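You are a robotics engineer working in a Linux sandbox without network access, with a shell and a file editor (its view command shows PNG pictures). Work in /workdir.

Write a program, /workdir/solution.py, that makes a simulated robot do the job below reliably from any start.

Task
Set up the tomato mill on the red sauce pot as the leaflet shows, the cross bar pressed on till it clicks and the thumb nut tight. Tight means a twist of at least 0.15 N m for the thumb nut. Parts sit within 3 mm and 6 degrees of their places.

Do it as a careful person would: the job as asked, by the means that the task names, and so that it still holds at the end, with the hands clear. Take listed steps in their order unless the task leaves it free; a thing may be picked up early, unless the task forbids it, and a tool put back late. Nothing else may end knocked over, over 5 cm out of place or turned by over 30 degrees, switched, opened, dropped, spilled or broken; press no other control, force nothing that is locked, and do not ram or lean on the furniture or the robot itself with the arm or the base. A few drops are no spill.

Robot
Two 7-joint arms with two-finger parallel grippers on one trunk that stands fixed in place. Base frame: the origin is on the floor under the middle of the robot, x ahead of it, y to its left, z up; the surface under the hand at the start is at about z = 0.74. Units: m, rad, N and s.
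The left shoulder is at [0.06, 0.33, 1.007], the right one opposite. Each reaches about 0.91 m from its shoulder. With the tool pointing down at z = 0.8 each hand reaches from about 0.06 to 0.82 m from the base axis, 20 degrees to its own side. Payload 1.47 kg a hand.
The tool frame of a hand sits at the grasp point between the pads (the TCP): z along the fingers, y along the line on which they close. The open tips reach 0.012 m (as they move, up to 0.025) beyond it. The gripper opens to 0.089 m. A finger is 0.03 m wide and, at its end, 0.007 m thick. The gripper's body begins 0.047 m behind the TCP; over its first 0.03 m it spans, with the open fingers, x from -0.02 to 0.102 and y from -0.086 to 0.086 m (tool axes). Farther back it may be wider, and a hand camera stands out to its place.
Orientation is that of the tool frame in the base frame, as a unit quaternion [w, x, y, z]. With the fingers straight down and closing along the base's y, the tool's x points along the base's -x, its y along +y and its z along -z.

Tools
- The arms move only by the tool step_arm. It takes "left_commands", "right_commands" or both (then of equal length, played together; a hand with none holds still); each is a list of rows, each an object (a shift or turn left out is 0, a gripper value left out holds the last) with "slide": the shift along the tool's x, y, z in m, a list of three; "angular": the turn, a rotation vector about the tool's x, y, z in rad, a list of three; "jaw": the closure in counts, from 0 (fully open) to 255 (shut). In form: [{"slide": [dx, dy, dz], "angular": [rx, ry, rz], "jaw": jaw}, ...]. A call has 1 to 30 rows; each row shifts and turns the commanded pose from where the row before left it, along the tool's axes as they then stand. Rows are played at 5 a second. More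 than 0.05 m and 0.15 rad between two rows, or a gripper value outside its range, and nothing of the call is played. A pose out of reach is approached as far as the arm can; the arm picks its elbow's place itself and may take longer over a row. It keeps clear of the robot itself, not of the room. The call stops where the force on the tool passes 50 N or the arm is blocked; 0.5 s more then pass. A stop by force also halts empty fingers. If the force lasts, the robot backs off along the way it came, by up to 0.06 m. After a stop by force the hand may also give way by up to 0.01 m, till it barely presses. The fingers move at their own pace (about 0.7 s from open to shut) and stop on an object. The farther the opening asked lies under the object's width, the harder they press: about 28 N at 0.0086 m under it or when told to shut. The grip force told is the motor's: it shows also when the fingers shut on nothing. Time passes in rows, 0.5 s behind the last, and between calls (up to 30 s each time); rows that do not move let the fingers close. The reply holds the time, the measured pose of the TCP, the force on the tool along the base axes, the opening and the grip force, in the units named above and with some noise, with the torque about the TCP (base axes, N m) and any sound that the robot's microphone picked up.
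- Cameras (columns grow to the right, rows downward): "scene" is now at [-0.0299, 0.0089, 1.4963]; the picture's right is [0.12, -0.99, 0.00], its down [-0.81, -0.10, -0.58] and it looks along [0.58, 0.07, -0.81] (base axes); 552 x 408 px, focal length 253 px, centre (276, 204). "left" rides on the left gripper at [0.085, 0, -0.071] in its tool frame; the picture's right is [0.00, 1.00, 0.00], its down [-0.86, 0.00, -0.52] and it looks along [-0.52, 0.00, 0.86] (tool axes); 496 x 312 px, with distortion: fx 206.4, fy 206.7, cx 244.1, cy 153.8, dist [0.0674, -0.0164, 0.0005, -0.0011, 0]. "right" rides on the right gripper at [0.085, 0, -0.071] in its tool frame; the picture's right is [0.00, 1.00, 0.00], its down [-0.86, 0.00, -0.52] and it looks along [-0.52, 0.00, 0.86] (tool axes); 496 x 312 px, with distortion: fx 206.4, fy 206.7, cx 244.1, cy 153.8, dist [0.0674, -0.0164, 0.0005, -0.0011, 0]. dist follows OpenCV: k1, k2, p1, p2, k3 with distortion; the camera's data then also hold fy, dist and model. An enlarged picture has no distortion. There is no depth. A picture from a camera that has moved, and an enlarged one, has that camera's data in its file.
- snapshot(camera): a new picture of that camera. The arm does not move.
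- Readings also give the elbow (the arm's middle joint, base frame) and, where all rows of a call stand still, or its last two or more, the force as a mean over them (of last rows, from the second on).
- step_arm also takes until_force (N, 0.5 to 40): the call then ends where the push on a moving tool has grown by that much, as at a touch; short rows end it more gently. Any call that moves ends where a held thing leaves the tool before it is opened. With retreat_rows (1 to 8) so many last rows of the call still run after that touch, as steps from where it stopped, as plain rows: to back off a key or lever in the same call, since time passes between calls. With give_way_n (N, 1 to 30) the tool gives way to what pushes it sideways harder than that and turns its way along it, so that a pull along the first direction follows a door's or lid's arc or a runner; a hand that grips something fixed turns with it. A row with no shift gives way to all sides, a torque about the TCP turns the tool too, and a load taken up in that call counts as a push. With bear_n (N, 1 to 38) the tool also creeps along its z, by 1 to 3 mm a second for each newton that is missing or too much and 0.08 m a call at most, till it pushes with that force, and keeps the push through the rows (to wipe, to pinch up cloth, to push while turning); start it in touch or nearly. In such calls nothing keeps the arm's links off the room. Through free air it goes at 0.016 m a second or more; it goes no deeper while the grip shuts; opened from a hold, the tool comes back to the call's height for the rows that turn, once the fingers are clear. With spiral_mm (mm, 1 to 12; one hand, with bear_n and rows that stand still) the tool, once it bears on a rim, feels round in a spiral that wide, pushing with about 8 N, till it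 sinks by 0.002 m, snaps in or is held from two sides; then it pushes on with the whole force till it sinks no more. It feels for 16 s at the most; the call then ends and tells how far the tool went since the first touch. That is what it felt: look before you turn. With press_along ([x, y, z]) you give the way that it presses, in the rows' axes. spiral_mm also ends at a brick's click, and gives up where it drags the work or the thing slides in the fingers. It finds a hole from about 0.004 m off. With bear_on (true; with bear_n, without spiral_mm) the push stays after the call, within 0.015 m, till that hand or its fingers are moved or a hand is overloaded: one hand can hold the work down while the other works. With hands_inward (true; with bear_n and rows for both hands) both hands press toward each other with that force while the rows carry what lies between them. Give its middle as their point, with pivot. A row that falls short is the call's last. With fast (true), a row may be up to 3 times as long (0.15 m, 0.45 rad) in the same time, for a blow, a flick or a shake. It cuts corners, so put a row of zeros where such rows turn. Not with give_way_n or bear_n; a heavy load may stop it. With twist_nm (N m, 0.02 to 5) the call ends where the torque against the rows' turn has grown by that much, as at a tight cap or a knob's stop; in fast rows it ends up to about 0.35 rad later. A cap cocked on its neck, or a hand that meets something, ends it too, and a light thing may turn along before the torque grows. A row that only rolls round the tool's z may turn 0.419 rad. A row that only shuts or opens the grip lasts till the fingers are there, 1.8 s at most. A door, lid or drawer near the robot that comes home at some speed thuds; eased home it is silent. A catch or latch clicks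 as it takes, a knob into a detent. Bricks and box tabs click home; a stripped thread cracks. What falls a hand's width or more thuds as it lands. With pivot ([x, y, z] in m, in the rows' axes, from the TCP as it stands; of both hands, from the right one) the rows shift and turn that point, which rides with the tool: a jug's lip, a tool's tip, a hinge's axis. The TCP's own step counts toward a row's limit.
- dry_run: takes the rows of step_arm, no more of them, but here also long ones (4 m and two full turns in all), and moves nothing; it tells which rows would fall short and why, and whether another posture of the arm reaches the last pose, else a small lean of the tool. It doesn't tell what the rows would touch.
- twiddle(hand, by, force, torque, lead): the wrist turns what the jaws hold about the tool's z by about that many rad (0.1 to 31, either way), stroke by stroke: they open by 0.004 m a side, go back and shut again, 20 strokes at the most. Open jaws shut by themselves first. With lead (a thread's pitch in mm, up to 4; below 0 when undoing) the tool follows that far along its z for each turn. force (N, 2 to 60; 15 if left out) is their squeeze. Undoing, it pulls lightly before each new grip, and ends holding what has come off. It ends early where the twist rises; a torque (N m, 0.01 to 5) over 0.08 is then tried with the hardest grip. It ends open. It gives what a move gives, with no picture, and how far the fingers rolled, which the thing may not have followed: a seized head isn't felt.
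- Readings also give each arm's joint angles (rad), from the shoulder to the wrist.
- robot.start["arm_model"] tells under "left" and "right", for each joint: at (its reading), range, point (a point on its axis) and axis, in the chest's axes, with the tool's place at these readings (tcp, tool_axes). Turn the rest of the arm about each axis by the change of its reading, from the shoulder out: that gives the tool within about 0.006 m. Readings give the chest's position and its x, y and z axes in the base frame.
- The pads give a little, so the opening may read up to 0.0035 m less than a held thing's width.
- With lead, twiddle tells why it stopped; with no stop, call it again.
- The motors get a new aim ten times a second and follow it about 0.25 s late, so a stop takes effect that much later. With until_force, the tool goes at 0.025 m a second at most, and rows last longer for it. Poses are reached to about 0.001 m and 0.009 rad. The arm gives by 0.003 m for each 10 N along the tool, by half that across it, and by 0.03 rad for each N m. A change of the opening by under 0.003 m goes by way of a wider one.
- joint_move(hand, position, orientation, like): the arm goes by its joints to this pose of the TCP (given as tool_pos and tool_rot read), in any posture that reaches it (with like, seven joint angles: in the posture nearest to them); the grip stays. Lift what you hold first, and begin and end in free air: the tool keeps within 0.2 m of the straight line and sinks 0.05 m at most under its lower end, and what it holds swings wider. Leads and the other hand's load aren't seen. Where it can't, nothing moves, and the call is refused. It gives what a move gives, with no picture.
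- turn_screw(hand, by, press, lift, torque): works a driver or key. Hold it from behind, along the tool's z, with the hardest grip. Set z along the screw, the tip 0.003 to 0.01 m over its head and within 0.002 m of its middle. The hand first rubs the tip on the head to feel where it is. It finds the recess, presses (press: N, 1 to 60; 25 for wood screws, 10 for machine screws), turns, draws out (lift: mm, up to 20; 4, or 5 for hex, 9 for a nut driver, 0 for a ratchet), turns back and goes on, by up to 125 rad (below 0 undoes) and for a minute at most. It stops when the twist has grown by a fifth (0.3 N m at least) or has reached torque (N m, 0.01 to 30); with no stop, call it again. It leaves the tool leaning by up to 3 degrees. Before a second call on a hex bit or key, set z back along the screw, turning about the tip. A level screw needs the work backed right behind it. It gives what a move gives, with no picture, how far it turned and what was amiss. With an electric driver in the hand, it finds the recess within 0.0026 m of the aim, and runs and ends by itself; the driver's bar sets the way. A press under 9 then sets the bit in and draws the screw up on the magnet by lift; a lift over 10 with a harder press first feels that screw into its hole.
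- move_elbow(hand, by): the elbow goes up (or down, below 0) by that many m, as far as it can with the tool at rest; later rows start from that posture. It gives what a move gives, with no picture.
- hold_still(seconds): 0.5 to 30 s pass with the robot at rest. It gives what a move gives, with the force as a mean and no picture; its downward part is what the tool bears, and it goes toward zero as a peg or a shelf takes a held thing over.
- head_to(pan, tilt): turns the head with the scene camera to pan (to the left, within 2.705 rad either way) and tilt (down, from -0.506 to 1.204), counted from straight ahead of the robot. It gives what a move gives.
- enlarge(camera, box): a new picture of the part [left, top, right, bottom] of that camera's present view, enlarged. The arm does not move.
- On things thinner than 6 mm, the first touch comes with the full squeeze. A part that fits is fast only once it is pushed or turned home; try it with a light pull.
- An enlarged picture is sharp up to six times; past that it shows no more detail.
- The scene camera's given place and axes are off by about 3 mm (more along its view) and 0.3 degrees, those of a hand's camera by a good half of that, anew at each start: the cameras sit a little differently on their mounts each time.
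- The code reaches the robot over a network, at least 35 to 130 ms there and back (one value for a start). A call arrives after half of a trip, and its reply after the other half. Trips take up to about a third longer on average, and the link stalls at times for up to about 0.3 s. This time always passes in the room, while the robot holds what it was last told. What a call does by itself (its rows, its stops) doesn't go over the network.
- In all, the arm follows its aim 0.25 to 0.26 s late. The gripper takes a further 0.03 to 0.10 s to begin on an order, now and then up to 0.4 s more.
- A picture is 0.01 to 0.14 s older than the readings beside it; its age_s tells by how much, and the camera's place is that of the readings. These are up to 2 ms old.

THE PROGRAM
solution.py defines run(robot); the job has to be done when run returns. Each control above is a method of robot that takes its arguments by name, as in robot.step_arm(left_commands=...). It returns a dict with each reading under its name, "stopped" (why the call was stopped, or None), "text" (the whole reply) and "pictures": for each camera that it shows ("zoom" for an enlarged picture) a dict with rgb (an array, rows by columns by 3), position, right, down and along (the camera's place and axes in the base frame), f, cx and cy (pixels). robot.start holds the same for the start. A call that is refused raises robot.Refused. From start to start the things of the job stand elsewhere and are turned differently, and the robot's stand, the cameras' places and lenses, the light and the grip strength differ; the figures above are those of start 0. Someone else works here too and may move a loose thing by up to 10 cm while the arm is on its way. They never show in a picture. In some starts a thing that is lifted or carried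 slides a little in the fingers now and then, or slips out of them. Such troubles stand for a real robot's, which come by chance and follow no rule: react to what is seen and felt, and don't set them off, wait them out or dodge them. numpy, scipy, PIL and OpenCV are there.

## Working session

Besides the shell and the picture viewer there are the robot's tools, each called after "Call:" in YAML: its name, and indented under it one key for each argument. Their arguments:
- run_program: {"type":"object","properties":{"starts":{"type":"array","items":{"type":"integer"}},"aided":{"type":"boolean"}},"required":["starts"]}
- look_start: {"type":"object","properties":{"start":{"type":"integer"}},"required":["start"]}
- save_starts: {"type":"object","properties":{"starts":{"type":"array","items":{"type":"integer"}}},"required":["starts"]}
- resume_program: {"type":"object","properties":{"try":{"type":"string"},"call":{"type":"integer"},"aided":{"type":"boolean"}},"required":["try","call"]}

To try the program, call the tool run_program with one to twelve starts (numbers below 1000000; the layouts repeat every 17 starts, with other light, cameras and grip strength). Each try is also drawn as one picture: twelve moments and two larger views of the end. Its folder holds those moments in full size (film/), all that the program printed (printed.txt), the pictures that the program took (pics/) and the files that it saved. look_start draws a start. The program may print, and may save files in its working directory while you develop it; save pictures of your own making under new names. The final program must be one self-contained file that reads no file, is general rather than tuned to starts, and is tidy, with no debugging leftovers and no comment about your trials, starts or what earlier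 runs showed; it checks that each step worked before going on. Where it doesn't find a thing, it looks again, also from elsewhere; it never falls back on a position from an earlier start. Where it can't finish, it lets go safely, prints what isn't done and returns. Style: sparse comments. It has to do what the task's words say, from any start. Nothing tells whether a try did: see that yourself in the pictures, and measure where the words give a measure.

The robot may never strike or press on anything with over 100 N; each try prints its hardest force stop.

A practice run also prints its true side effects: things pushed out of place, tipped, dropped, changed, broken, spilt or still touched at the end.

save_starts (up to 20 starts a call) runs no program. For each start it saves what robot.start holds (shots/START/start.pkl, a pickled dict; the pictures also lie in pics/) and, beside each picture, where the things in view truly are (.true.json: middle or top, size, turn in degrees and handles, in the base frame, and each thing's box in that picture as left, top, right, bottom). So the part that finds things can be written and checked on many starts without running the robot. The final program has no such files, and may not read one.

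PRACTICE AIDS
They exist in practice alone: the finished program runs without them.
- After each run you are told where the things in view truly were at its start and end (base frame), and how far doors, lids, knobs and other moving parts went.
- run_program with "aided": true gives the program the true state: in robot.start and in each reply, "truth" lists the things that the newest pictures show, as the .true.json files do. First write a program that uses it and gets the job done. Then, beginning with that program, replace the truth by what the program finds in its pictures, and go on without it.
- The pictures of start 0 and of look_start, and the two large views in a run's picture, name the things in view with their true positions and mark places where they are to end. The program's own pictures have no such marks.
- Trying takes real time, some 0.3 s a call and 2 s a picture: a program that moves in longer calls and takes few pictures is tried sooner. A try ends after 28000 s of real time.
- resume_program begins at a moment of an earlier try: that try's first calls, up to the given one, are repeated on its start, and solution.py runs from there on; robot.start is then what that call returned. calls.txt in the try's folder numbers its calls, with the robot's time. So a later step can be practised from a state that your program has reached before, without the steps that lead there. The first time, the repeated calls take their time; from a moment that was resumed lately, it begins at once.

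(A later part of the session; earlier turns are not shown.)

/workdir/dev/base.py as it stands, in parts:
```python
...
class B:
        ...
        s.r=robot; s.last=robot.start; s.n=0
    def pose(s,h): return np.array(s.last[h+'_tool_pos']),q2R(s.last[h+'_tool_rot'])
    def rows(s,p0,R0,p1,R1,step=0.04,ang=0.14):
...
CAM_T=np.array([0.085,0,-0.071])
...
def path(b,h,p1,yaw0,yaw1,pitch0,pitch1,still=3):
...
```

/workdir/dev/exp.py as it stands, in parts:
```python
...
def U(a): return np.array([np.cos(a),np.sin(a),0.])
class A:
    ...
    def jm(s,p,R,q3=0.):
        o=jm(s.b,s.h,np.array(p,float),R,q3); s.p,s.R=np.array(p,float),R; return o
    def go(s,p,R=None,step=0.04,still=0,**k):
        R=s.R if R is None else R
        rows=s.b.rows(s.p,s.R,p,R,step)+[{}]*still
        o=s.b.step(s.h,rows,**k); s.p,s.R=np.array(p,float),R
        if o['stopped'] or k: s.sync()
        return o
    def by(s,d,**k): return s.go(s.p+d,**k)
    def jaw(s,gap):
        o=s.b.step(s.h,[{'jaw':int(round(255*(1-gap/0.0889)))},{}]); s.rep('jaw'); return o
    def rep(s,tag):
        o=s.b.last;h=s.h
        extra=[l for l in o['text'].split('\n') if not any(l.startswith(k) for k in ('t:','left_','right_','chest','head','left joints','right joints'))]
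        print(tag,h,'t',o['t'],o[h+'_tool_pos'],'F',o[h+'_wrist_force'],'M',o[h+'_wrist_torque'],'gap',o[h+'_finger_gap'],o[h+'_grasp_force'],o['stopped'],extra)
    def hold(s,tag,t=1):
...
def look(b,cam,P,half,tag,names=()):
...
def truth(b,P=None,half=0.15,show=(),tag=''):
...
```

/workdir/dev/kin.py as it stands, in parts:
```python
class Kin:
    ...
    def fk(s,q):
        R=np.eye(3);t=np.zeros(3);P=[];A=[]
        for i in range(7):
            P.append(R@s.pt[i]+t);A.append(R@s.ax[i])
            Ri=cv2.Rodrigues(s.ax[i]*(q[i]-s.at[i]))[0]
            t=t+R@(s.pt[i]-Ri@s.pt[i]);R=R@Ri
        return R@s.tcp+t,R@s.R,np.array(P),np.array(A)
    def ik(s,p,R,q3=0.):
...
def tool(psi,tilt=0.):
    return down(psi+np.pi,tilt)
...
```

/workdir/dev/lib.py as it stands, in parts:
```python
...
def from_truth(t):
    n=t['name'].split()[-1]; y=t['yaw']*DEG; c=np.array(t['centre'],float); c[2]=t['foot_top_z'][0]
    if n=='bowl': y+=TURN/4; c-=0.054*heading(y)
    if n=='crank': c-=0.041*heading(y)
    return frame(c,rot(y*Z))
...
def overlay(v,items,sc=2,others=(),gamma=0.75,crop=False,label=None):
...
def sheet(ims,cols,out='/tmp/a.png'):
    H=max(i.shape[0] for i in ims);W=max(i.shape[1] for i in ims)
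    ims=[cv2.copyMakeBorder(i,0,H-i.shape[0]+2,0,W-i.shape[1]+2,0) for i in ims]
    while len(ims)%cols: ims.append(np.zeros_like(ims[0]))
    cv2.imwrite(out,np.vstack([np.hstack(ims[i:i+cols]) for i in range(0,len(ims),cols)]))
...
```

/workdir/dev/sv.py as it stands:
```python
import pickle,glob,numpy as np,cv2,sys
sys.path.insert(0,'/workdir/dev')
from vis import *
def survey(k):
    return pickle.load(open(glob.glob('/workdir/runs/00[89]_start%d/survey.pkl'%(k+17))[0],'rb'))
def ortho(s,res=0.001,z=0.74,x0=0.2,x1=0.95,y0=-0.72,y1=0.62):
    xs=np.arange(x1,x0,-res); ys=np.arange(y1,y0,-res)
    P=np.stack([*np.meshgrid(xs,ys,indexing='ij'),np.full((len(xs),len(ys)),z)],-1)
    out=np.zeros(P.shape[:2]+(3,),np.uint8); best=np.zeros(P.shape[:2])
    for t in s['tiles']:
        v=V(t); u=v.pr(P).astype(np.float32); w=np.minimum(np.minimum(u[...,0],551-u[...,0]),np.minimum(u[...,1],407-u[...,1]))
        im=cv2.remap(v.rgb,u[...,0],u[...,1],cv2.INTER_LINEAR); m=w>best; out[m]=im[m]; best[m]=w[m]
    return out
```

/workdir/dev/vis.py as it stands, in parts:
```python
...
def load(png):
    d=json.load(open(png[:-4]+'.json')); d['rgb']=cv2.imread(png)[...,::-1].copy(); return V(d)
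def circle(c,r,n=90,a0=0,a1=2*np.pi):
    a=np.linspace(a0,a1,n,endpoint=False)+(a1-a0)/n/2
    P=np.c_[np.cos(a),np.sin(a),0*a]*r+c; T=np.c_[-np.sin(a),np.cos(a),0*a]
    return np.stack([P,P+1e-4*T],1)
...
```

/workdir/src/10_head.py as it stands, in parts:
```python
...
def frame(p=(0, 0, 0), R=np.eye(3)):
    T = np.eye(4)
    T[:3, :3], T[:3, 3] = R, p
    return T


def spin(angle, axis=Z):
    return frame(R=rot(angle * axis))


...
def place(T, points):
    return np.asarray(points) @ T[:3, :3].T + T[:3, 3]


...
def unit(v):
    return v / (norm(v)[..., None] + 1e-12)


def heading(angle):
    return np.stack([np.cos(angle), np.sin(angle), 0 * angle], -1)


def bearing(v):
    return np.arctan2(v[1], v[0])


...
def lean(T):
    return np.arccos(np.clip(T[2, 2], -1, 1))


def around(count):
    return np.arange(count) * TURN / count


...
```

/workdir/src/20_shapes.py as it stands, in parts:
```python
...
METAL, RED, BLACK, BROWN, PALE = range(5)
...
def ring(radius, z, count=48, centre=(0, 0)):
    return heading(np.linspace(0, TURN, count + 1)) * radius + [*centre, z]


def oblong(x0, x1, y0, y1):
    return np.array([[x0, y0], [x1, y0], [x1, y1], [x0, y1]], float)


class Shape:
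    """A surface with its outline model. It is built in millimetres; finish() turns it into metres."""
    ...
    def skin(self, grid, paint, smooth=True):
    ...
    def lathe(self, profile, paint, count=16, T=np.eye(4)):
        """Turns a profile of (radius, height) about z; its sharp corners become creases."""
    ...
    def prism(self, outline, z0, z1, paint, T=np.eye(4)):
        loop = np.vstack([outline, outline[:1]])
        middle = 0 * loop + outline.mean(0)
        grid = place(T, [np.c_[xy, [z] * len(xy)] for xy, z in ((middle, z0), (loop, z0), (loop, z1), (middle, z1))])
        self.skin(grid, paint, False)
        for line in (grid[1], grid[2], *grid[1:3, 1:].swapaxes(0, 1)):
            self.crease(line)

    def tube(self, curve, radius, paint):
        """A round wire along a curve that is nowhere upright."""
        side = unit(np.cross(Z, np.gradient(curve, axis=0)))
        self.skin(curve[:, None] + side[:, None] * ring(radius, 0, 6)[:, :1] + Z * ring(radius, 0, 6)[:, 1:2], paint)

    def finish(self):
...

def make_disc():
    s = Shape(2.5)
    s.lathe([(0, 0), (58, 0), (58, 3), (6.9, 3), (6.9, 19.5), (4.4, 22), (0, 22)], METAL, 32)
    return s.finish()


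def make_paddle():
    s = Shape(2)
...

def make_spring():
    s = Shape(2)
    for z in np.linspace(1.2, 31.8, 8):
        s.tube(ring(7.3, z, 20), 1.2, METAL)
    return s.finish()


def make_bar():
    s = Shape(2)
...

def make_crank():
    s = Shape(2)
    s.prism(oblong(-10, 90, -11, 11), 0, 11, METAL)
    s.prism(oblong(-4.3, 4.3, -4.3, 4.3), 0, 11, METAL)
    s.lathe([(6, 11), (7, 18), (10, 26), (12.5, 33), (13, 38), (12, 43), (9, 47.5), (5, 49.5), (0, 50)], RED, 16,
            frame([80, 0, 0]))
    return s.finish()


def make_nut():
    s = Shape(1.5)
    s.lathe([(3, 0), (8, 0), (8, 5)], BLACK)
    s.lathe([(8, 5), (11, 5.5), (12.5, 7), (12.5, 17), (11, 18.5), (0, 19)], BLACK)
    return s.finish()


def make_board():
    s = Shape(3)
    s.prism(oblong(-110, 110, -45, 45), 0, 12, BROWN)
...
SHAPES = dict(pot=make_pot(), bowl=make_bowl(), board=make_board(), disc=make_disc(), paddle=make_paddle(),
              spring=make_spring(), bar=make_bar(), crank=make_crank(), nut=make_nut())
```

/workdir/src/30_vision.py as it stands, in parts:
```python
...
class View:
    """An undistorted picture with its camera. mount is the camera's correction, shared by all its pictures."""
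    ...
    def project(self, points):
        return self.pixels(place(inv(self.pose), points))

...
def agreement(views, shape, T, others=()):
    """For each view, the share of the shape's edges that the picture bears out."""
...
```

View /tmp/a.png

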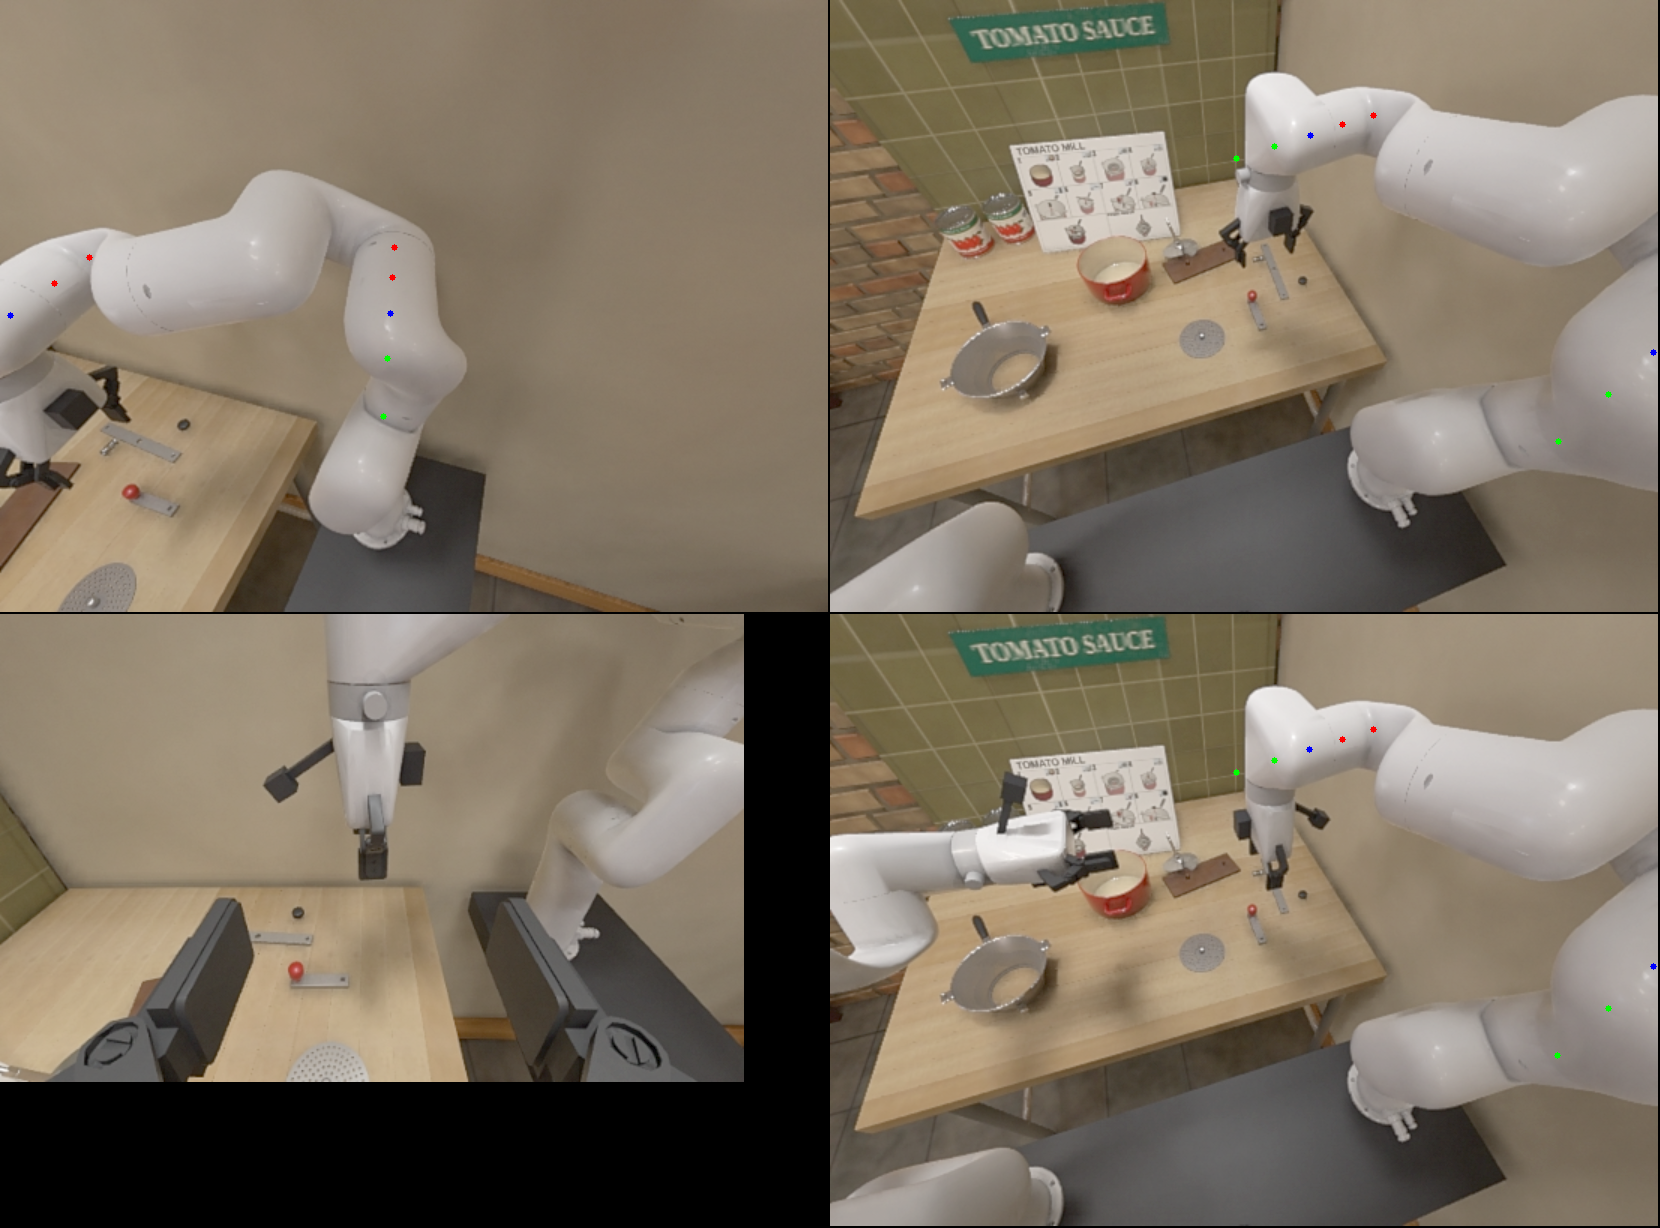

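```bash
cd /workdir; rm -f /tmp/a.png; cat > dev/run2.py <<'E'
def run(robot):
    b=B(robot); L=A(b,'left'); Rr=A(b,'right')
    L.jm([0.30,0.42,1.28],tool(0.2))
    p,R=b.pose('right')
    if p[1]<-0.3: Rr.go([p[0],-0.29,p[2]+0.05])
    Rr.jm([0.30,-0.28,1.28],tool(0.1),0.3)
    T=truth(b)
    pickle.dump(T,open('truth.pkl','wb'))
    def ctr(n): return np.array(T[n]['centre'])*[1,1,0]+Z*0.74
    H=np.array([0.47,-0.12,1.02])
    for n,tcp,half,cz in (('disc',0.031,0.05,0.011),('paddle',0.11,0.07,0.06),('spring',0.051,0.025,0.016),('crank',0.0265,0.04,0.025),('nut',0.038,0.025,0.01),('bar',0.0262,0.08,0.004)):
        c=ctr(n); yaw=np.radians(T[n]['yaw']) if n in('crank','bar') else 0.3
        g=c-(0.025*U(yaw) if n=='crank' else 0)+Z*tcp
        for dy in ((1.7,3.0) if n=='disc' else (1.5,)):
            y=yaw+dy if yaw+dy<2.6 or n=='disc' else yaw-dy
            Rr.jm(c+Z*(0.1+2*cz),tool(y if y<2.8 else -2.0),0.5); look(b,'right',c+Z*cz,half*1.3,n+'_table')
        Rr.jm(g+Z*0.08,tool(yaw),0.5); look(b,'right',c+Z*cz,half*1.3,n+'_table')
        Rr.jaw(0.04); Rr.go(g,still=2); Rr.jaw(0); Rr.by(Z*0.08)
        Rr.jm(H,tool(0),0.3); P=H-Z*(tcp-cz)
        look(b,'right',P,half*1.3,n+'_hand')
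        for tilt,ys in ((118,(0,0.8,1.57)),(150,(1.57,))):
            RL=tool(-np.pi/2+0.2,np.radians(tilt)); pl=P-RL@np.array([-0.517,0,0.856])*0.23-RL@CAM_T
            if L.jm(pl,RL) is None: continue
            for y in ys:
                Rr.go(H,tool(y),still=3); look(b,'left',P+(0.04*U(y) if n=='crank' else 0),half,n+'_side')
        if n=='paddle': look(b,'left',P-Z*0.04,0.03,n+'_side')
        Rr.jm(g+Z*0.08,tool(yaw),0.5); Rr.go(g+Z*0.0005,still=2); Rr.jaw(0.04); Rr.by(Z*0.12)
E
cat dev/base.py dev/kin.py dev/exp.py dev/run2.py | sed -e "s/^    print(h,'jm err.*$/    pass/" -e "s/; s.rep('jaw')//" > solution.py; python3 -c "
import sys; sys.path.insert(0,'dev')
from sv import *
for k,t in survey(0)['truth'].items(): print(k,t['centre'],t['yaw'])"
```

```text
sauce pot [0.592, 0.063, 0.79] -6.0
mill bowl [0.451, 0.38, 0.788] 61.0
sieve disc [0.363, -0.13, 0.751] 104.0
mill paddle [0.557, -0.391, 0.8] 154.0
coil spring [0.693, -0.247, 0.757] 87.0
mill crank [0.332, -0.242, 0.765] -6.0
cross bar [0.402, -0.346, 0.744] 26.0
thumb nut [0.55, -0.226, 0.75] 13.0
```

```bash
cd /workdir; sed -i -e 's/H=np.array(\[0.47,-0.12,1.02\])/H=np.array([0.45,-0.15,1.22])/' -e 's/for tilt,ys in ((118,(0,0.8,1.57)),(150,(1.57,))):/for tilt,ys in ((118,(0,0.8,1.57) if n!="bar" else (0,)),):/' dev/run2.py
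cat dev/base.py dev/kin.py dev/exp.py dev/run2.py | sed -e "s/^    print(h,'jm err.*$/    pass/" -e "s/; s.rep('jaw')//" > solution.py; python3 - <<'E'
import pickle
exec(open('/workdir/solution.py').read())
st=pickle.load(open('/workdir/shots/0/start.pkl','rb'))
k=Kin(st,'left'); H=np.array([0.45,-0.15,1.22])
for dz in (0.02,0.05):
    RL=tool(-np.pi/2+0.2,np.radians(118)); pl=H-Z*dz-RL@np.array([-0.517,0,0.856])*0.23-RL@CAM_T
    q=k.ik(pl,RL); print(pl,q); 
    if q is not None: print(k.fk(q)[2].round(3))
print(Kin(st,'right').ik(H,tool(0),0.3))
E
```

```text
[ 0.42475604 -0.02546762  1.17084367] None
[ 0.42475604 -0.02546762  1.14084367] None
[ 0.12253337 -0.03043135  0.3         1.33133618  0.00933022  1.83923072
  0.42501647]
```

```bash
cd /workdir; python3 - <<'E'
s=open('dev/run2.py').read()
i=s.index("        for tilt,ys in"); j=s.index("        if n=='paddle'")
s=s[:i]+'''        RL=tool(-np.pi/2+0.2,np.radians(88)); al=RL@np.array([-0.517,0,0.856]); W=Rot.from_rotvec(RL[:,1]*-0.58).as_matrix()
        if W[:,2]@al<-0.3: W=W.T
        P=H-W[:,2]*(tcp-cz); L.jm(P-al*0.24-RL@CAM_T,RL)
        for y in ((0,0.8,1.57) if n!='bar' else (0,)):
            Rr.go(H,W@tool(y),still=3); look(b,'left',P+(0.04*W@U(y) if n=='crank' else 0),half,n+'_side')
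        Rr.go(H,tool(0))
'''+s[s.index("        Rr.jm(g+Z*0.08,tool(yaw),0.5); Rr.go(g+Z*0.0005"):]
s=s.replace('[0.45,-0.15,1.22]','[0.45,-0.13,1.08]')
open('dev/run2.py','w').write(s)
E
cat dev/base.py dev/kin.py dev/exp.py dev/run2.py | sed -e "s/^    print(h,'jm err.*$/    pass/" -e "s/; s.rep('jaw')//" > solution.py; python3 - <<'E'
import pickle
exec(open('/workdir/solution.py').read())
st=pickle.load(open('/workdir/shots/0/start.pkl','rb'))
k=Kin(st,'left'); H=np.array([0.45,-0.13,1.08])
RL=tool(-np.pi/2+0.2,np.radians(88)); al=RL@np.array([-0.517,0,0.856]); W=Rot.from_rotvec(RL[:,1]*-0.58).as_matrix()
if W[:,2]@al<-0.3: W=W.T
print(W[:,2]@al,W[:,2])
pl=H-W[:,2]*0.03-al*0.24-RL@CAM_T
q=k.ik(pl,RL); print(pl,q); print(k.fk(q)[2].round(3))
kr=Kin(st,'right'); q=kr.ik(H,W@tool(0),0.3); print(q,kr.fk(q)[2].round(3))
E
```

```text
0.0017584921292301148 [ 0.10887555 -0.53709994  0.83646265]
[0.42031186 0.0164562  1.0986542 ] [ 0.3215154  -0.35249494  0.          2.56707952  1.87386495  1.13829321
 -2.27247557]
[[ 0.06   0.33   1.007]
 [ 0.06   0.33   1.007]
 [-0.036  0.362  1.282]
 [ 0.011  0.346  1.3  ]
 [ 0.315  0.245  1.156]
 [ 0.315  0.245  1.156]
 [ 0.391  0.163  1.104]]
[-1.54572745e-01 -1.98851027e-01  3.00000000e-01  2.00983160e+00
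  6.47640791e-01  1.40403649e+00  5.68857819e-04] [[ 0.06  -0.33   1.007]
 [ 0.06  -0.33   1.007]
 [ 0.003 -0.321  1.294]
 [ 0.054 -0.313  1.304]
 [ 0.401 -0.265  1.295]
 [ 0.401 -0.265  1.295]
 [ 0.466 -0.21   1.205]]
```

Call:
run_program:
  starts: [17]
  aided: true

```text
start 17: the program ran to its end; ended at 187 s after 133 calls; force stops 0; side effects: none; picture: runs/023_start17/film.png
truly, at the start (base frame, m): sauce pot middle [0.592, 0.063, 0.79], turned -6.0 degrees; mill bowl middle [0.451, 0.38, 0.788], turned 61.0 degrees; sieve disc middle [0.363, -0.13, 0.751], turned 104.0 degrees; mill paddle middle [0.557, -0.391, 0.8], turned 154.0 degrees; coil spring middle [0.693, -0.247, 0.757], turned 87.0 degrees; mill crank middle [0.332, -0.242, 0.765], turned -6.0 degrees; cross bar middle [0.402, -0.346, 0.744], turned 26.0 degrees; thumb nut middle [0.55, -0.226, 0.75], turned 13.0 degrees; drying board middle [0.635, -0.185, 0.754], turned -90.0 degrees
truly, at the end (base frame, m): sauce pot middle [0.592, 0.063, 0.79], turned -6.0 degrees; mill bowl middle [0.451, 0.38, 0.788], turned 61.0 degrees; sieve disc middle [0.363, -0.127, 0.751], turned 100.0 degrees; mill paddle middle [0.633, -0.352, 0.8], turned 156.0 degrees; coil spring middle [0.693, -0.245, 0.757], turned 87.0 degrees; mill crank middle [0.327, -0.239, 0.765], turned -6.0 degrees; cross bar middle [0.406, -0.345, 0.744], turned 26.0 degrees; thumb nut middle [0.549, -0.225, 0.75], turned 4.0 degrees; drying board middle [0.635, -0.185, 0.754], turned -90.0 degrees
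```

```bash
cd /workdir; cat > /tmp/t.py <<'E'
exec(open('/workdir/dev/lib.py').read())
L=pickle.load(open('runs/023_start17/log.pkl','rb')); print([(i,l[0]) for i,l in enumerate(L)])
ims=[]
for i,l in enumerate(L):
    if 'side' in l[0]:
        im=l[3]['rgb'][...,::-1]; im=(255*(im/255.)**0.7).astype(np.uint8); cv2.putText(im,'%d %s'%(i,l[0]),(3,15),0,0.5,(0,255,255),1); ims.append(im)
sheet(ims,4)
E
python3 /tmp/t.py
```

```text
[(0, 'disc_table'), (1, 'disc_table'), (2, 'disc_table'), (3, 'disc_hand'), (4, 'disc_side'), (5, 'disc_side'), (6, 'disc_side'), (7, 'paddle_table'), (8, 'paddle_table'), (9, 'paddle_hand'), (10, 'paddle_side'), (11, 'paddle_side'), (12, 'paddle_side'), (13, 'spring_table'), (14, 'spring_table'), (15, 'spring_hand'), (16, 'spring_side'), (17, 'spring_side'), (18, 'spring_side'), (19, 'crank_table'), (20, 'crank_table'), (21, 'crank_hand'), (22, 'crank_side'), (23, 'crank_side'), (24, 'crank_side'), (25, 'nut_table'), (26, 'nut_table'), (27, 'nut_hand'), (28, 'nut_side'), (29, 'nut_side'), (30, 'nut_side'), (31, 'bar_table'), (32, 'bar_table'), (33, 'bar_hand'), (34, 'bar_side')]
```

View /tmp/a.png

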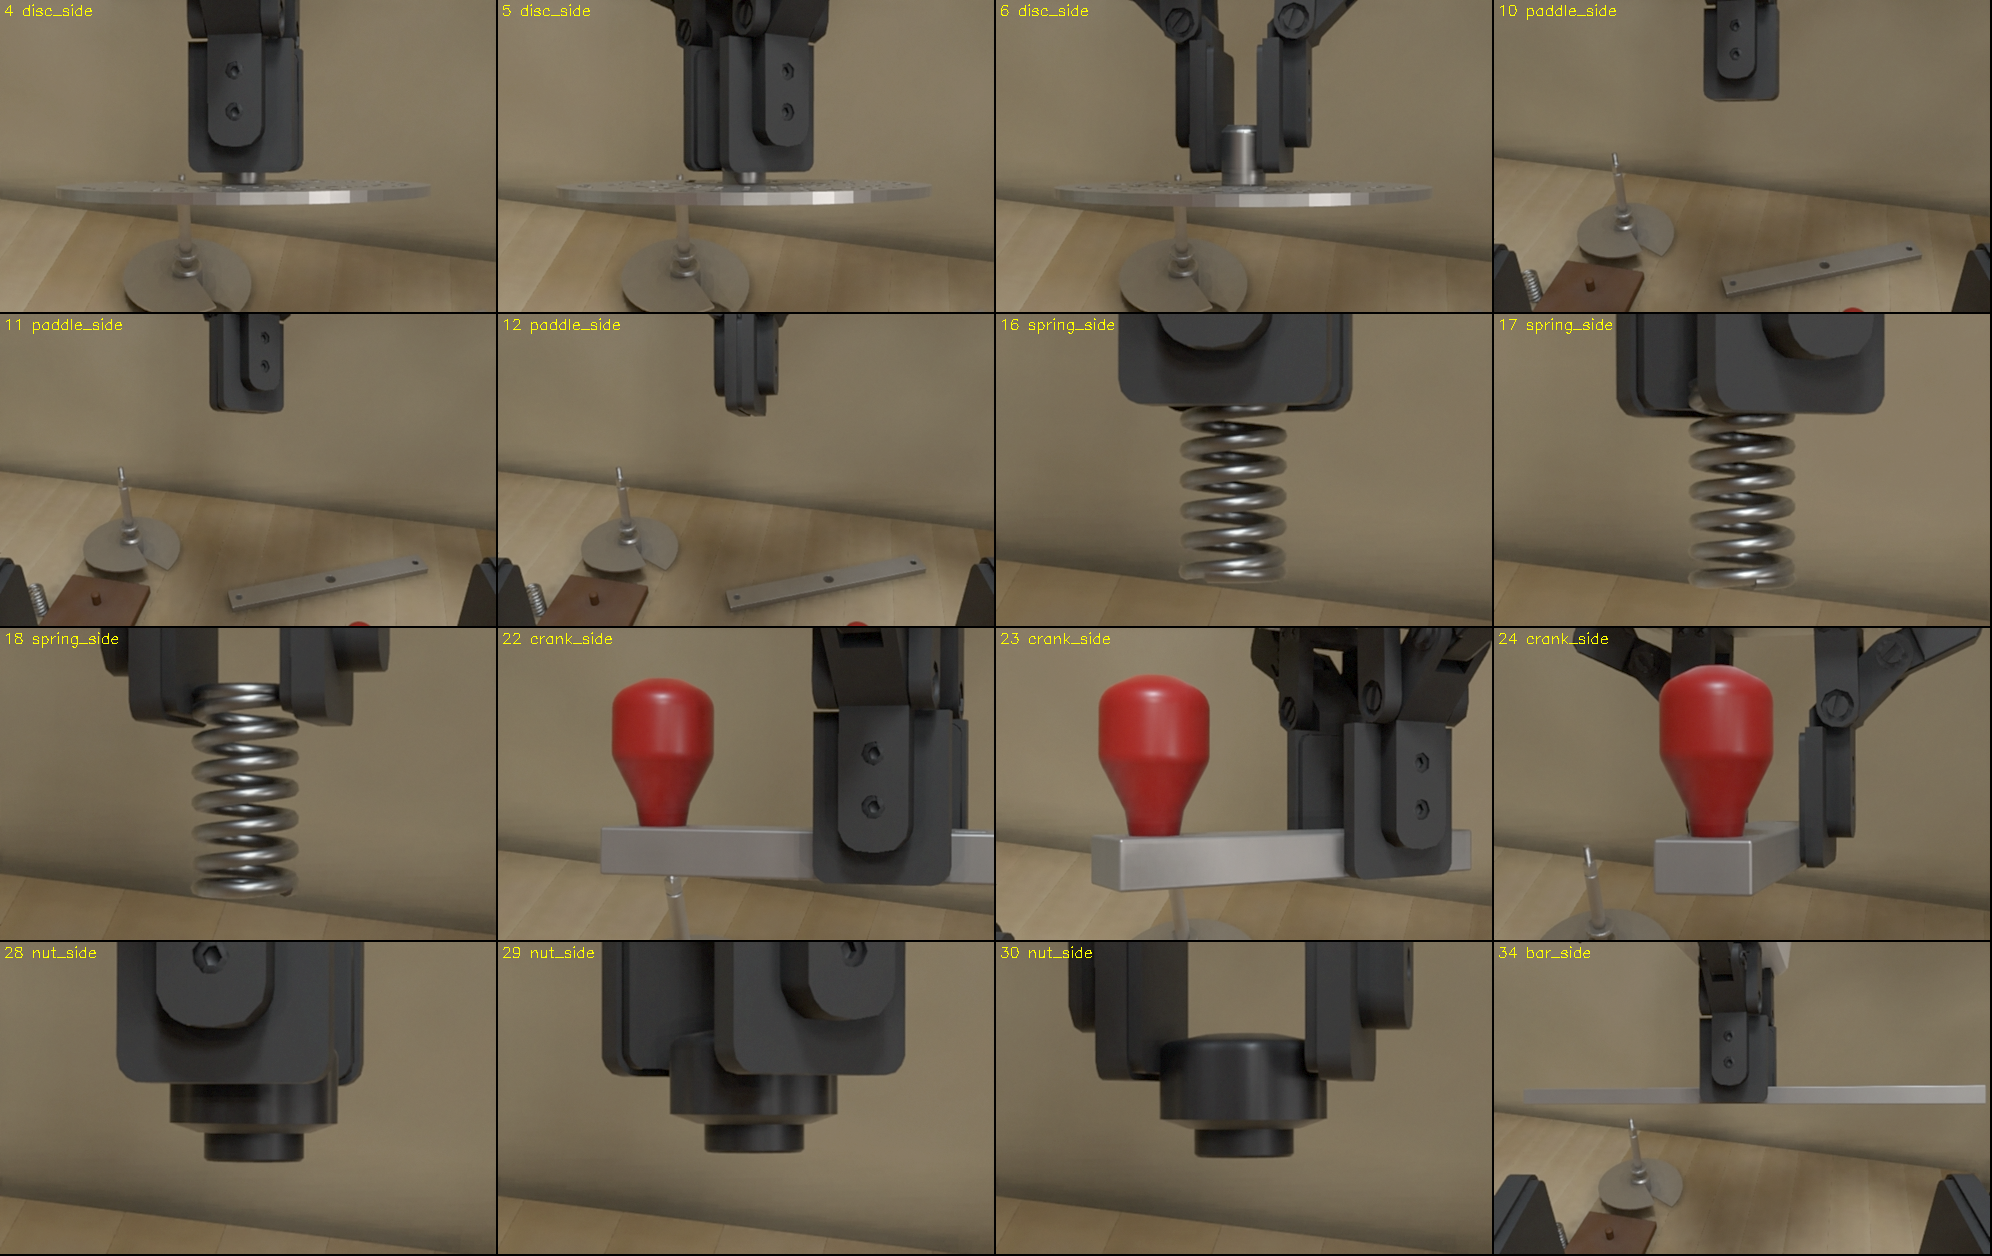

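```bash
cd /workdir; rm /tmp/a.png; cat > /tmp/t.py <<'E'
exec(open('/workdir/dev/lib.py').read())
L=pickle.load(open('runs/023_start17/log.pkl','rb'))
def tcp(o,h='right'):
    q=o[h+'_tool_rot']; return frame(o[h+'_tool_pos'],Rotation.from_quat([*q[1:],q[0]]).as_matrix())
ims=[]
for i,off,zc,half in ((6,0,20,20),(18,0,34,20),(16,0,34,20),(24,0.064,1,28),(30,0,26,18),(22,0.064,1,28)):
    l=L[i]; v=View(l[3]); T=tcp(l[2]); c=place(T,[off,0,zc*MM]); up=-T[:3,2]; s=unit(np.cross(c-v.pose[:3,3],up))
    g=np.linspace(-half,half,640)*MM; P=c+g[None,:,None]*s-g[:,None,None]*up
    im=cv2.remap(v.rgb[...,::-1],v.project(P).astype(np.float32),None,cv2.INTER_CUBIC); im=(255*(im/255.)**0.6).astype(np.uint8)
    for k in range(-half,half+1):
        x=int(round((k+half)/2/half*639))
        if k%2==0:
            for j in range(-half,half+1,2): cv2.circle(im,(x,int(round((j+half)/2/half*639))),2 if k%10==0 and j%10==0 else 0,(0,255,255),-1)
        if k%10==0: cv2.putText(im,str(k),(x,12),0,0.45,(0,255,0),1); cv2.putText(im,str(k+zc),(2,x),0,0.45,(0,255,0),1)
    ims.append(im); print(i,l[2]['right_finger_gap'])
sheet(ims,3)
E
python3 /tmp/t.py
```

```text
6 0.014
18 0.0169
16 0.0169
24 0.0221
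30 0.0258
22 0.0221
```

View /tmp/a.png

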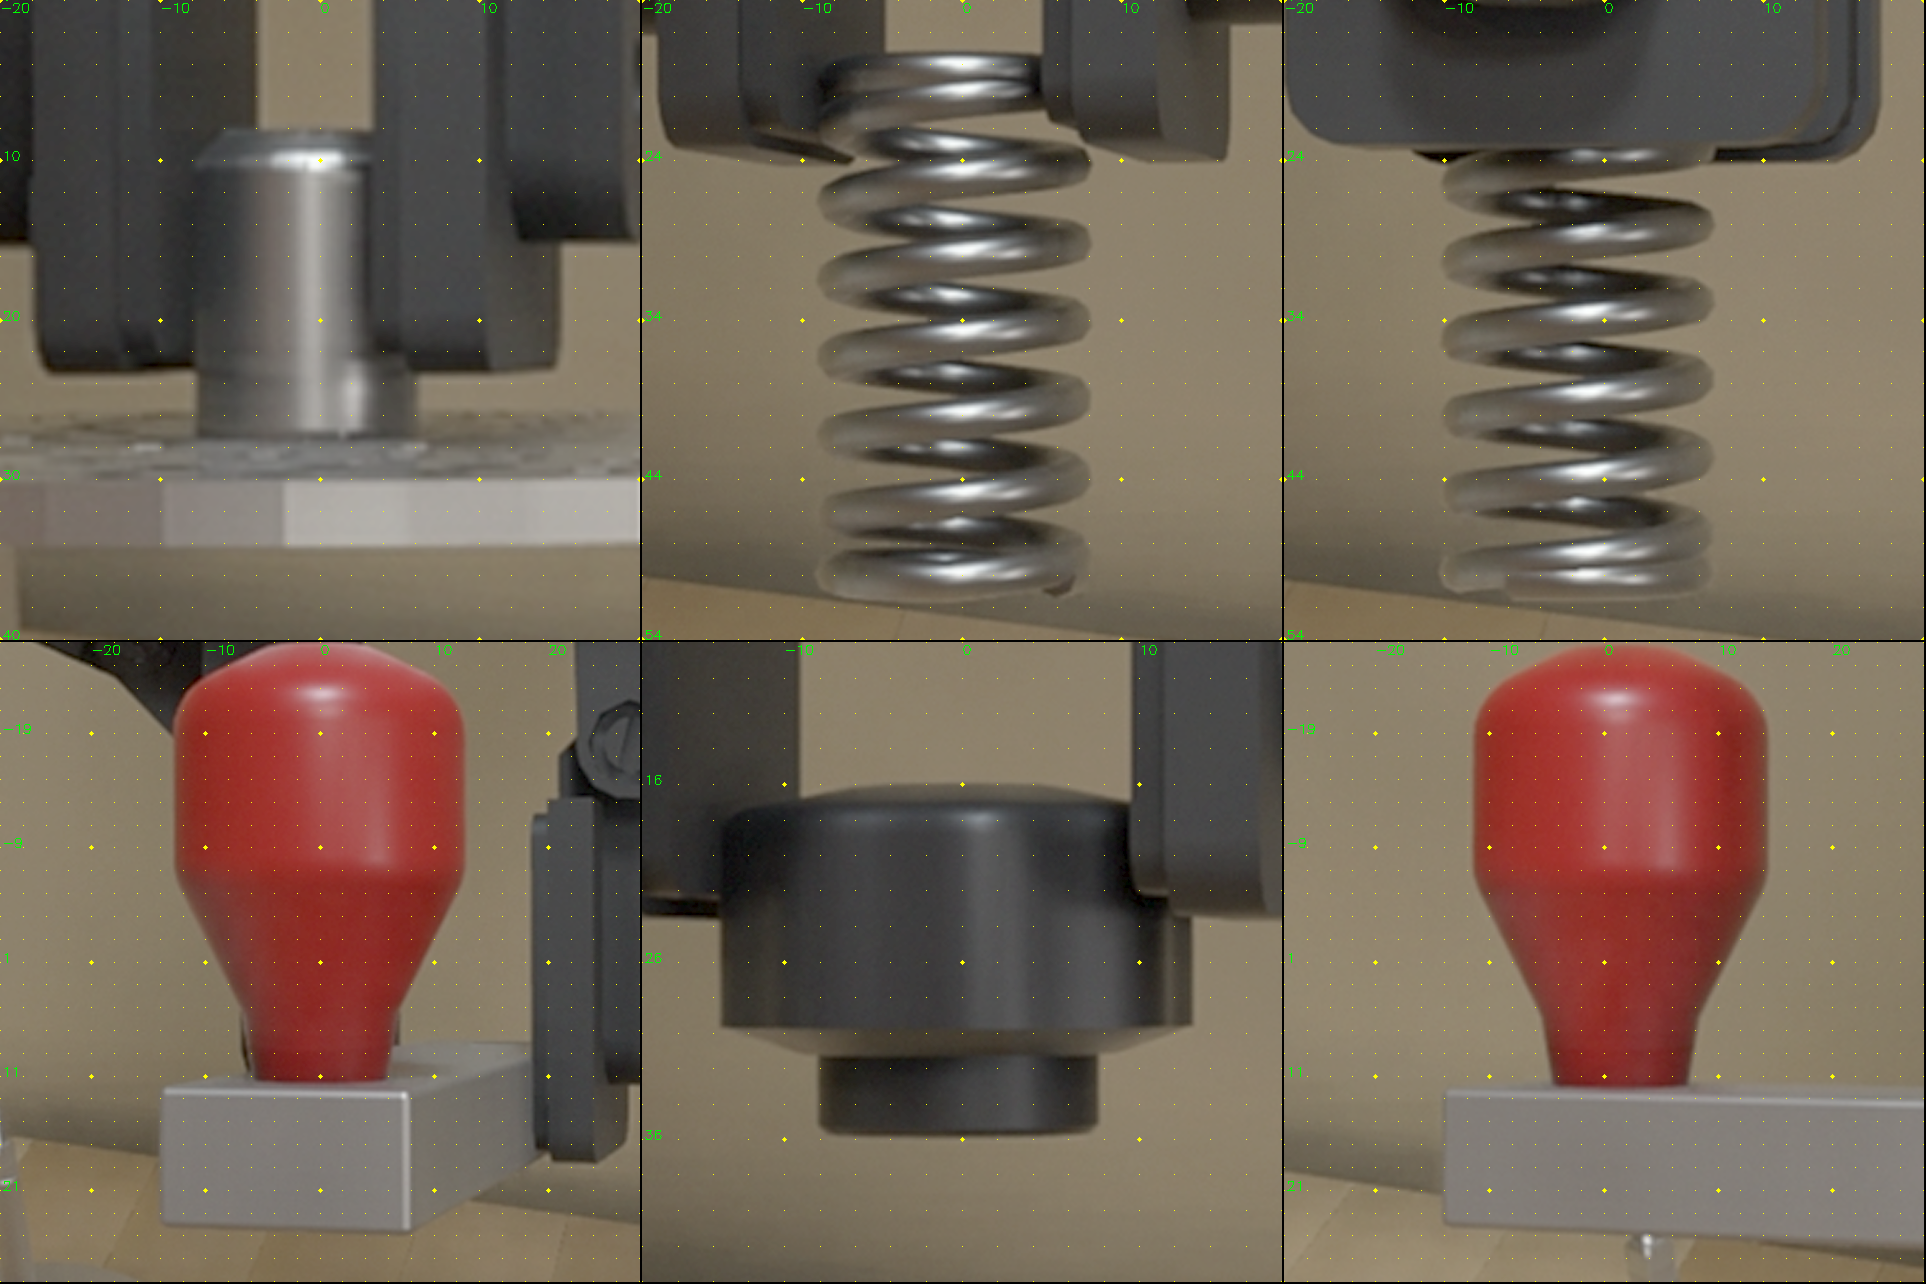

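```bash
cd /workdir; rm /tmp/a.png; python3 - <<'E'
import re
s=open('src/20_shapes.py').read()
def rep(name,body):
    global s
    i=s.index('def %s('%name); j=s.index('\n\n\n',i); s=s[:i]+body.strip('\n')+s[j:]
rep('make_disc','''
def make_disc():
    s = Shape(2.5)
    s.lathe([(0, 0), (58, 0), (58, 3), (7, 3)], METAL, 32)
    s.lathe([(7, 3), (7, 20), (5, 22), (0, 22)], METAL)
    return s.finish()
''')
rep('make_spring','''
def make_spring():
    s = Shape(2)
    t = np.linspace(0, 1, 105)
    for curve in (ring(7.25, 0.9, 16), ring(7.25, 32.3, 16), heading(t * 6.5 * TURN) * 7.25 + np.outer(0.9 + 31.4 * t, Z)):
        s.tube(curve, 1.25, METAL)
    return s.finish()
''')
rep('make_crank','''
def make_crank():
    s = Shape(2)
    s.prism(oblong(-11, 93, -11, 11), 0, 12, METAL)
    s.prism(oblong(-4.3, 4.3, -4.3, 4.3), 0, 12, METAL)
    s.lathe([(6, 12), (6.7, 18), (12.4, 29), (13, 31), (13, 42), (12.6, 44.5), (11.3, 46.6), (7, 49), (0, 50.2)], RED, 16,
            frame([80, 0, 0]))
    return s.finish()
''')
rep('make_nut','''
def make_nut():
    s = Shape(1.5)
    s.lathe([(3, 0), (8, 0), (8, 4.5)], BLACK)
    lobes = 1 + 0.04 * np.cos(8 * np.linspace(0, TURN, 49))[:, None] * [1, 1, 0]
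    profile = ((8, 4.3), (12.5, 6), (12.5, 6.3), (12.5, 16.5), (12.3, 17.3), (11.5, 18), (7, 18.8), (0, 19.2))
    s.skin(np.array([ring(r, z) * lobes for r, z in profile]), BLACK)
    return s.finish()
''')
open('src/20_shapes.py','w').write(s)
E
cat >> dev/lib.py <<'E'
def tcp(o,h='right'):
    q=o[h+'_tool_rot']; return frame(o[h+'_tool_pos'],Rotation.from_quat([*q[1:],q[0]]).as_matrix())
def show(T): return '%s yaw %.1f lean %.1f'%(np.round(T[:3,3]*1000,1),bearing(T[:,0])/DEG,lean(T)/DEG)
E
cat > /tmp/t.py <<'E'
exec(open('/workdir/dev/lib.py').read())
L=pickle.load(open('runs/023_start17/log.pkl','rb')); TR=pickle.load(open('runs/023_start17/truth.pkl','rb'))
mount=np.zeros(6); ims=[]
flat=[.01,.01,.0002,.002,.002,.3]
for n in ('disc','bar','crank','nut','spring','paddle'):
    vs=[View(l[3],mount) for l in L if l[0]==n+'_table']; T0=from_truth(TR[n]); S=SHAPES[n]
    if n=='paddle': T0=frame([0.633,-0.352,0.74],rot(156*DEG*Z))
    best=None
    for a in (around(8) if n=='spring' else around(4)/8 if n=='nut' else [0]):
        T=fit(vs,S,T0@spin(a),flat,calibrate=n=='disc',reaches=(5,3,1.5,.8) if n=='disc' else (2,1,.7)); g=agreement(vs,S,T)
        if best is None or g.sum()>best[0].sum(): best=g,T
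    g,T=best; print(n,show(T0),'|',show(T),g,mount)
    ims+=[overlay(v,[(S,T)],sc=2,crop=True) for v in vs[-2:]]
sheet(ims,4)
E
python3 /tmp/t.py
```

```text
disc [ 363. -130.  740.] yaw 104.0 lean 0.0 | [ 363.  -130.1  740. ] yaw 102.9 lean 0.0 [0.72   0.7608 0.8242] [ 0.0002 -0.0009 -0.002   0.0006  0.0001 -0.0002]
bar [ 402. -346.  740.] yaw 26.0 lean 0.0 | [ 401.7 -346.1  739.9] yaw 26.3 lean 0.0 [0.8523 0.914 ] [ 0.0002 -0.0009 -0.002   0.0006  0.0001 -0.0002]
crank [ 291.2 -237.7  740. ] yaw -6.0 lean 0.0 | [ 291.3 -237.6  740. ] yaw -6.4 lean 0.0 [0.7665 0.7608] [ 0.0002 -0.0009 -0.002   0.0006  0.0001 -0.0002]
nut [ 550. -226.  740.] yaw 13.0 lean 0.0 | [ 549.9 -226.3  740. ] yaw 36.0 lean 0.0 [0.5719 0.616 ] [ 0.0002 -0.0009 -0.002   0.0006  0.0001 -0.0002]
spring [ 693. -247.  740.] yaw 87.0 lean 0.0 | [ 693.1 -246.7  739.9] yaw -43.6 lean 0.0 [0.719  0.6951] [ 0.0002 -0.0009 -0.002   0.0006  0.0001 -0.0002]
paddle [ 633. -352.  740.] yaw 156.0 lean 0.0 | [ 632.3 -352.1  740. ] yaw 156.2 lean 0.0 [0.0365 0.6855] [ 0.0002 -0.0009 -0.002   0.0006  0.0001 -0.0002]
```

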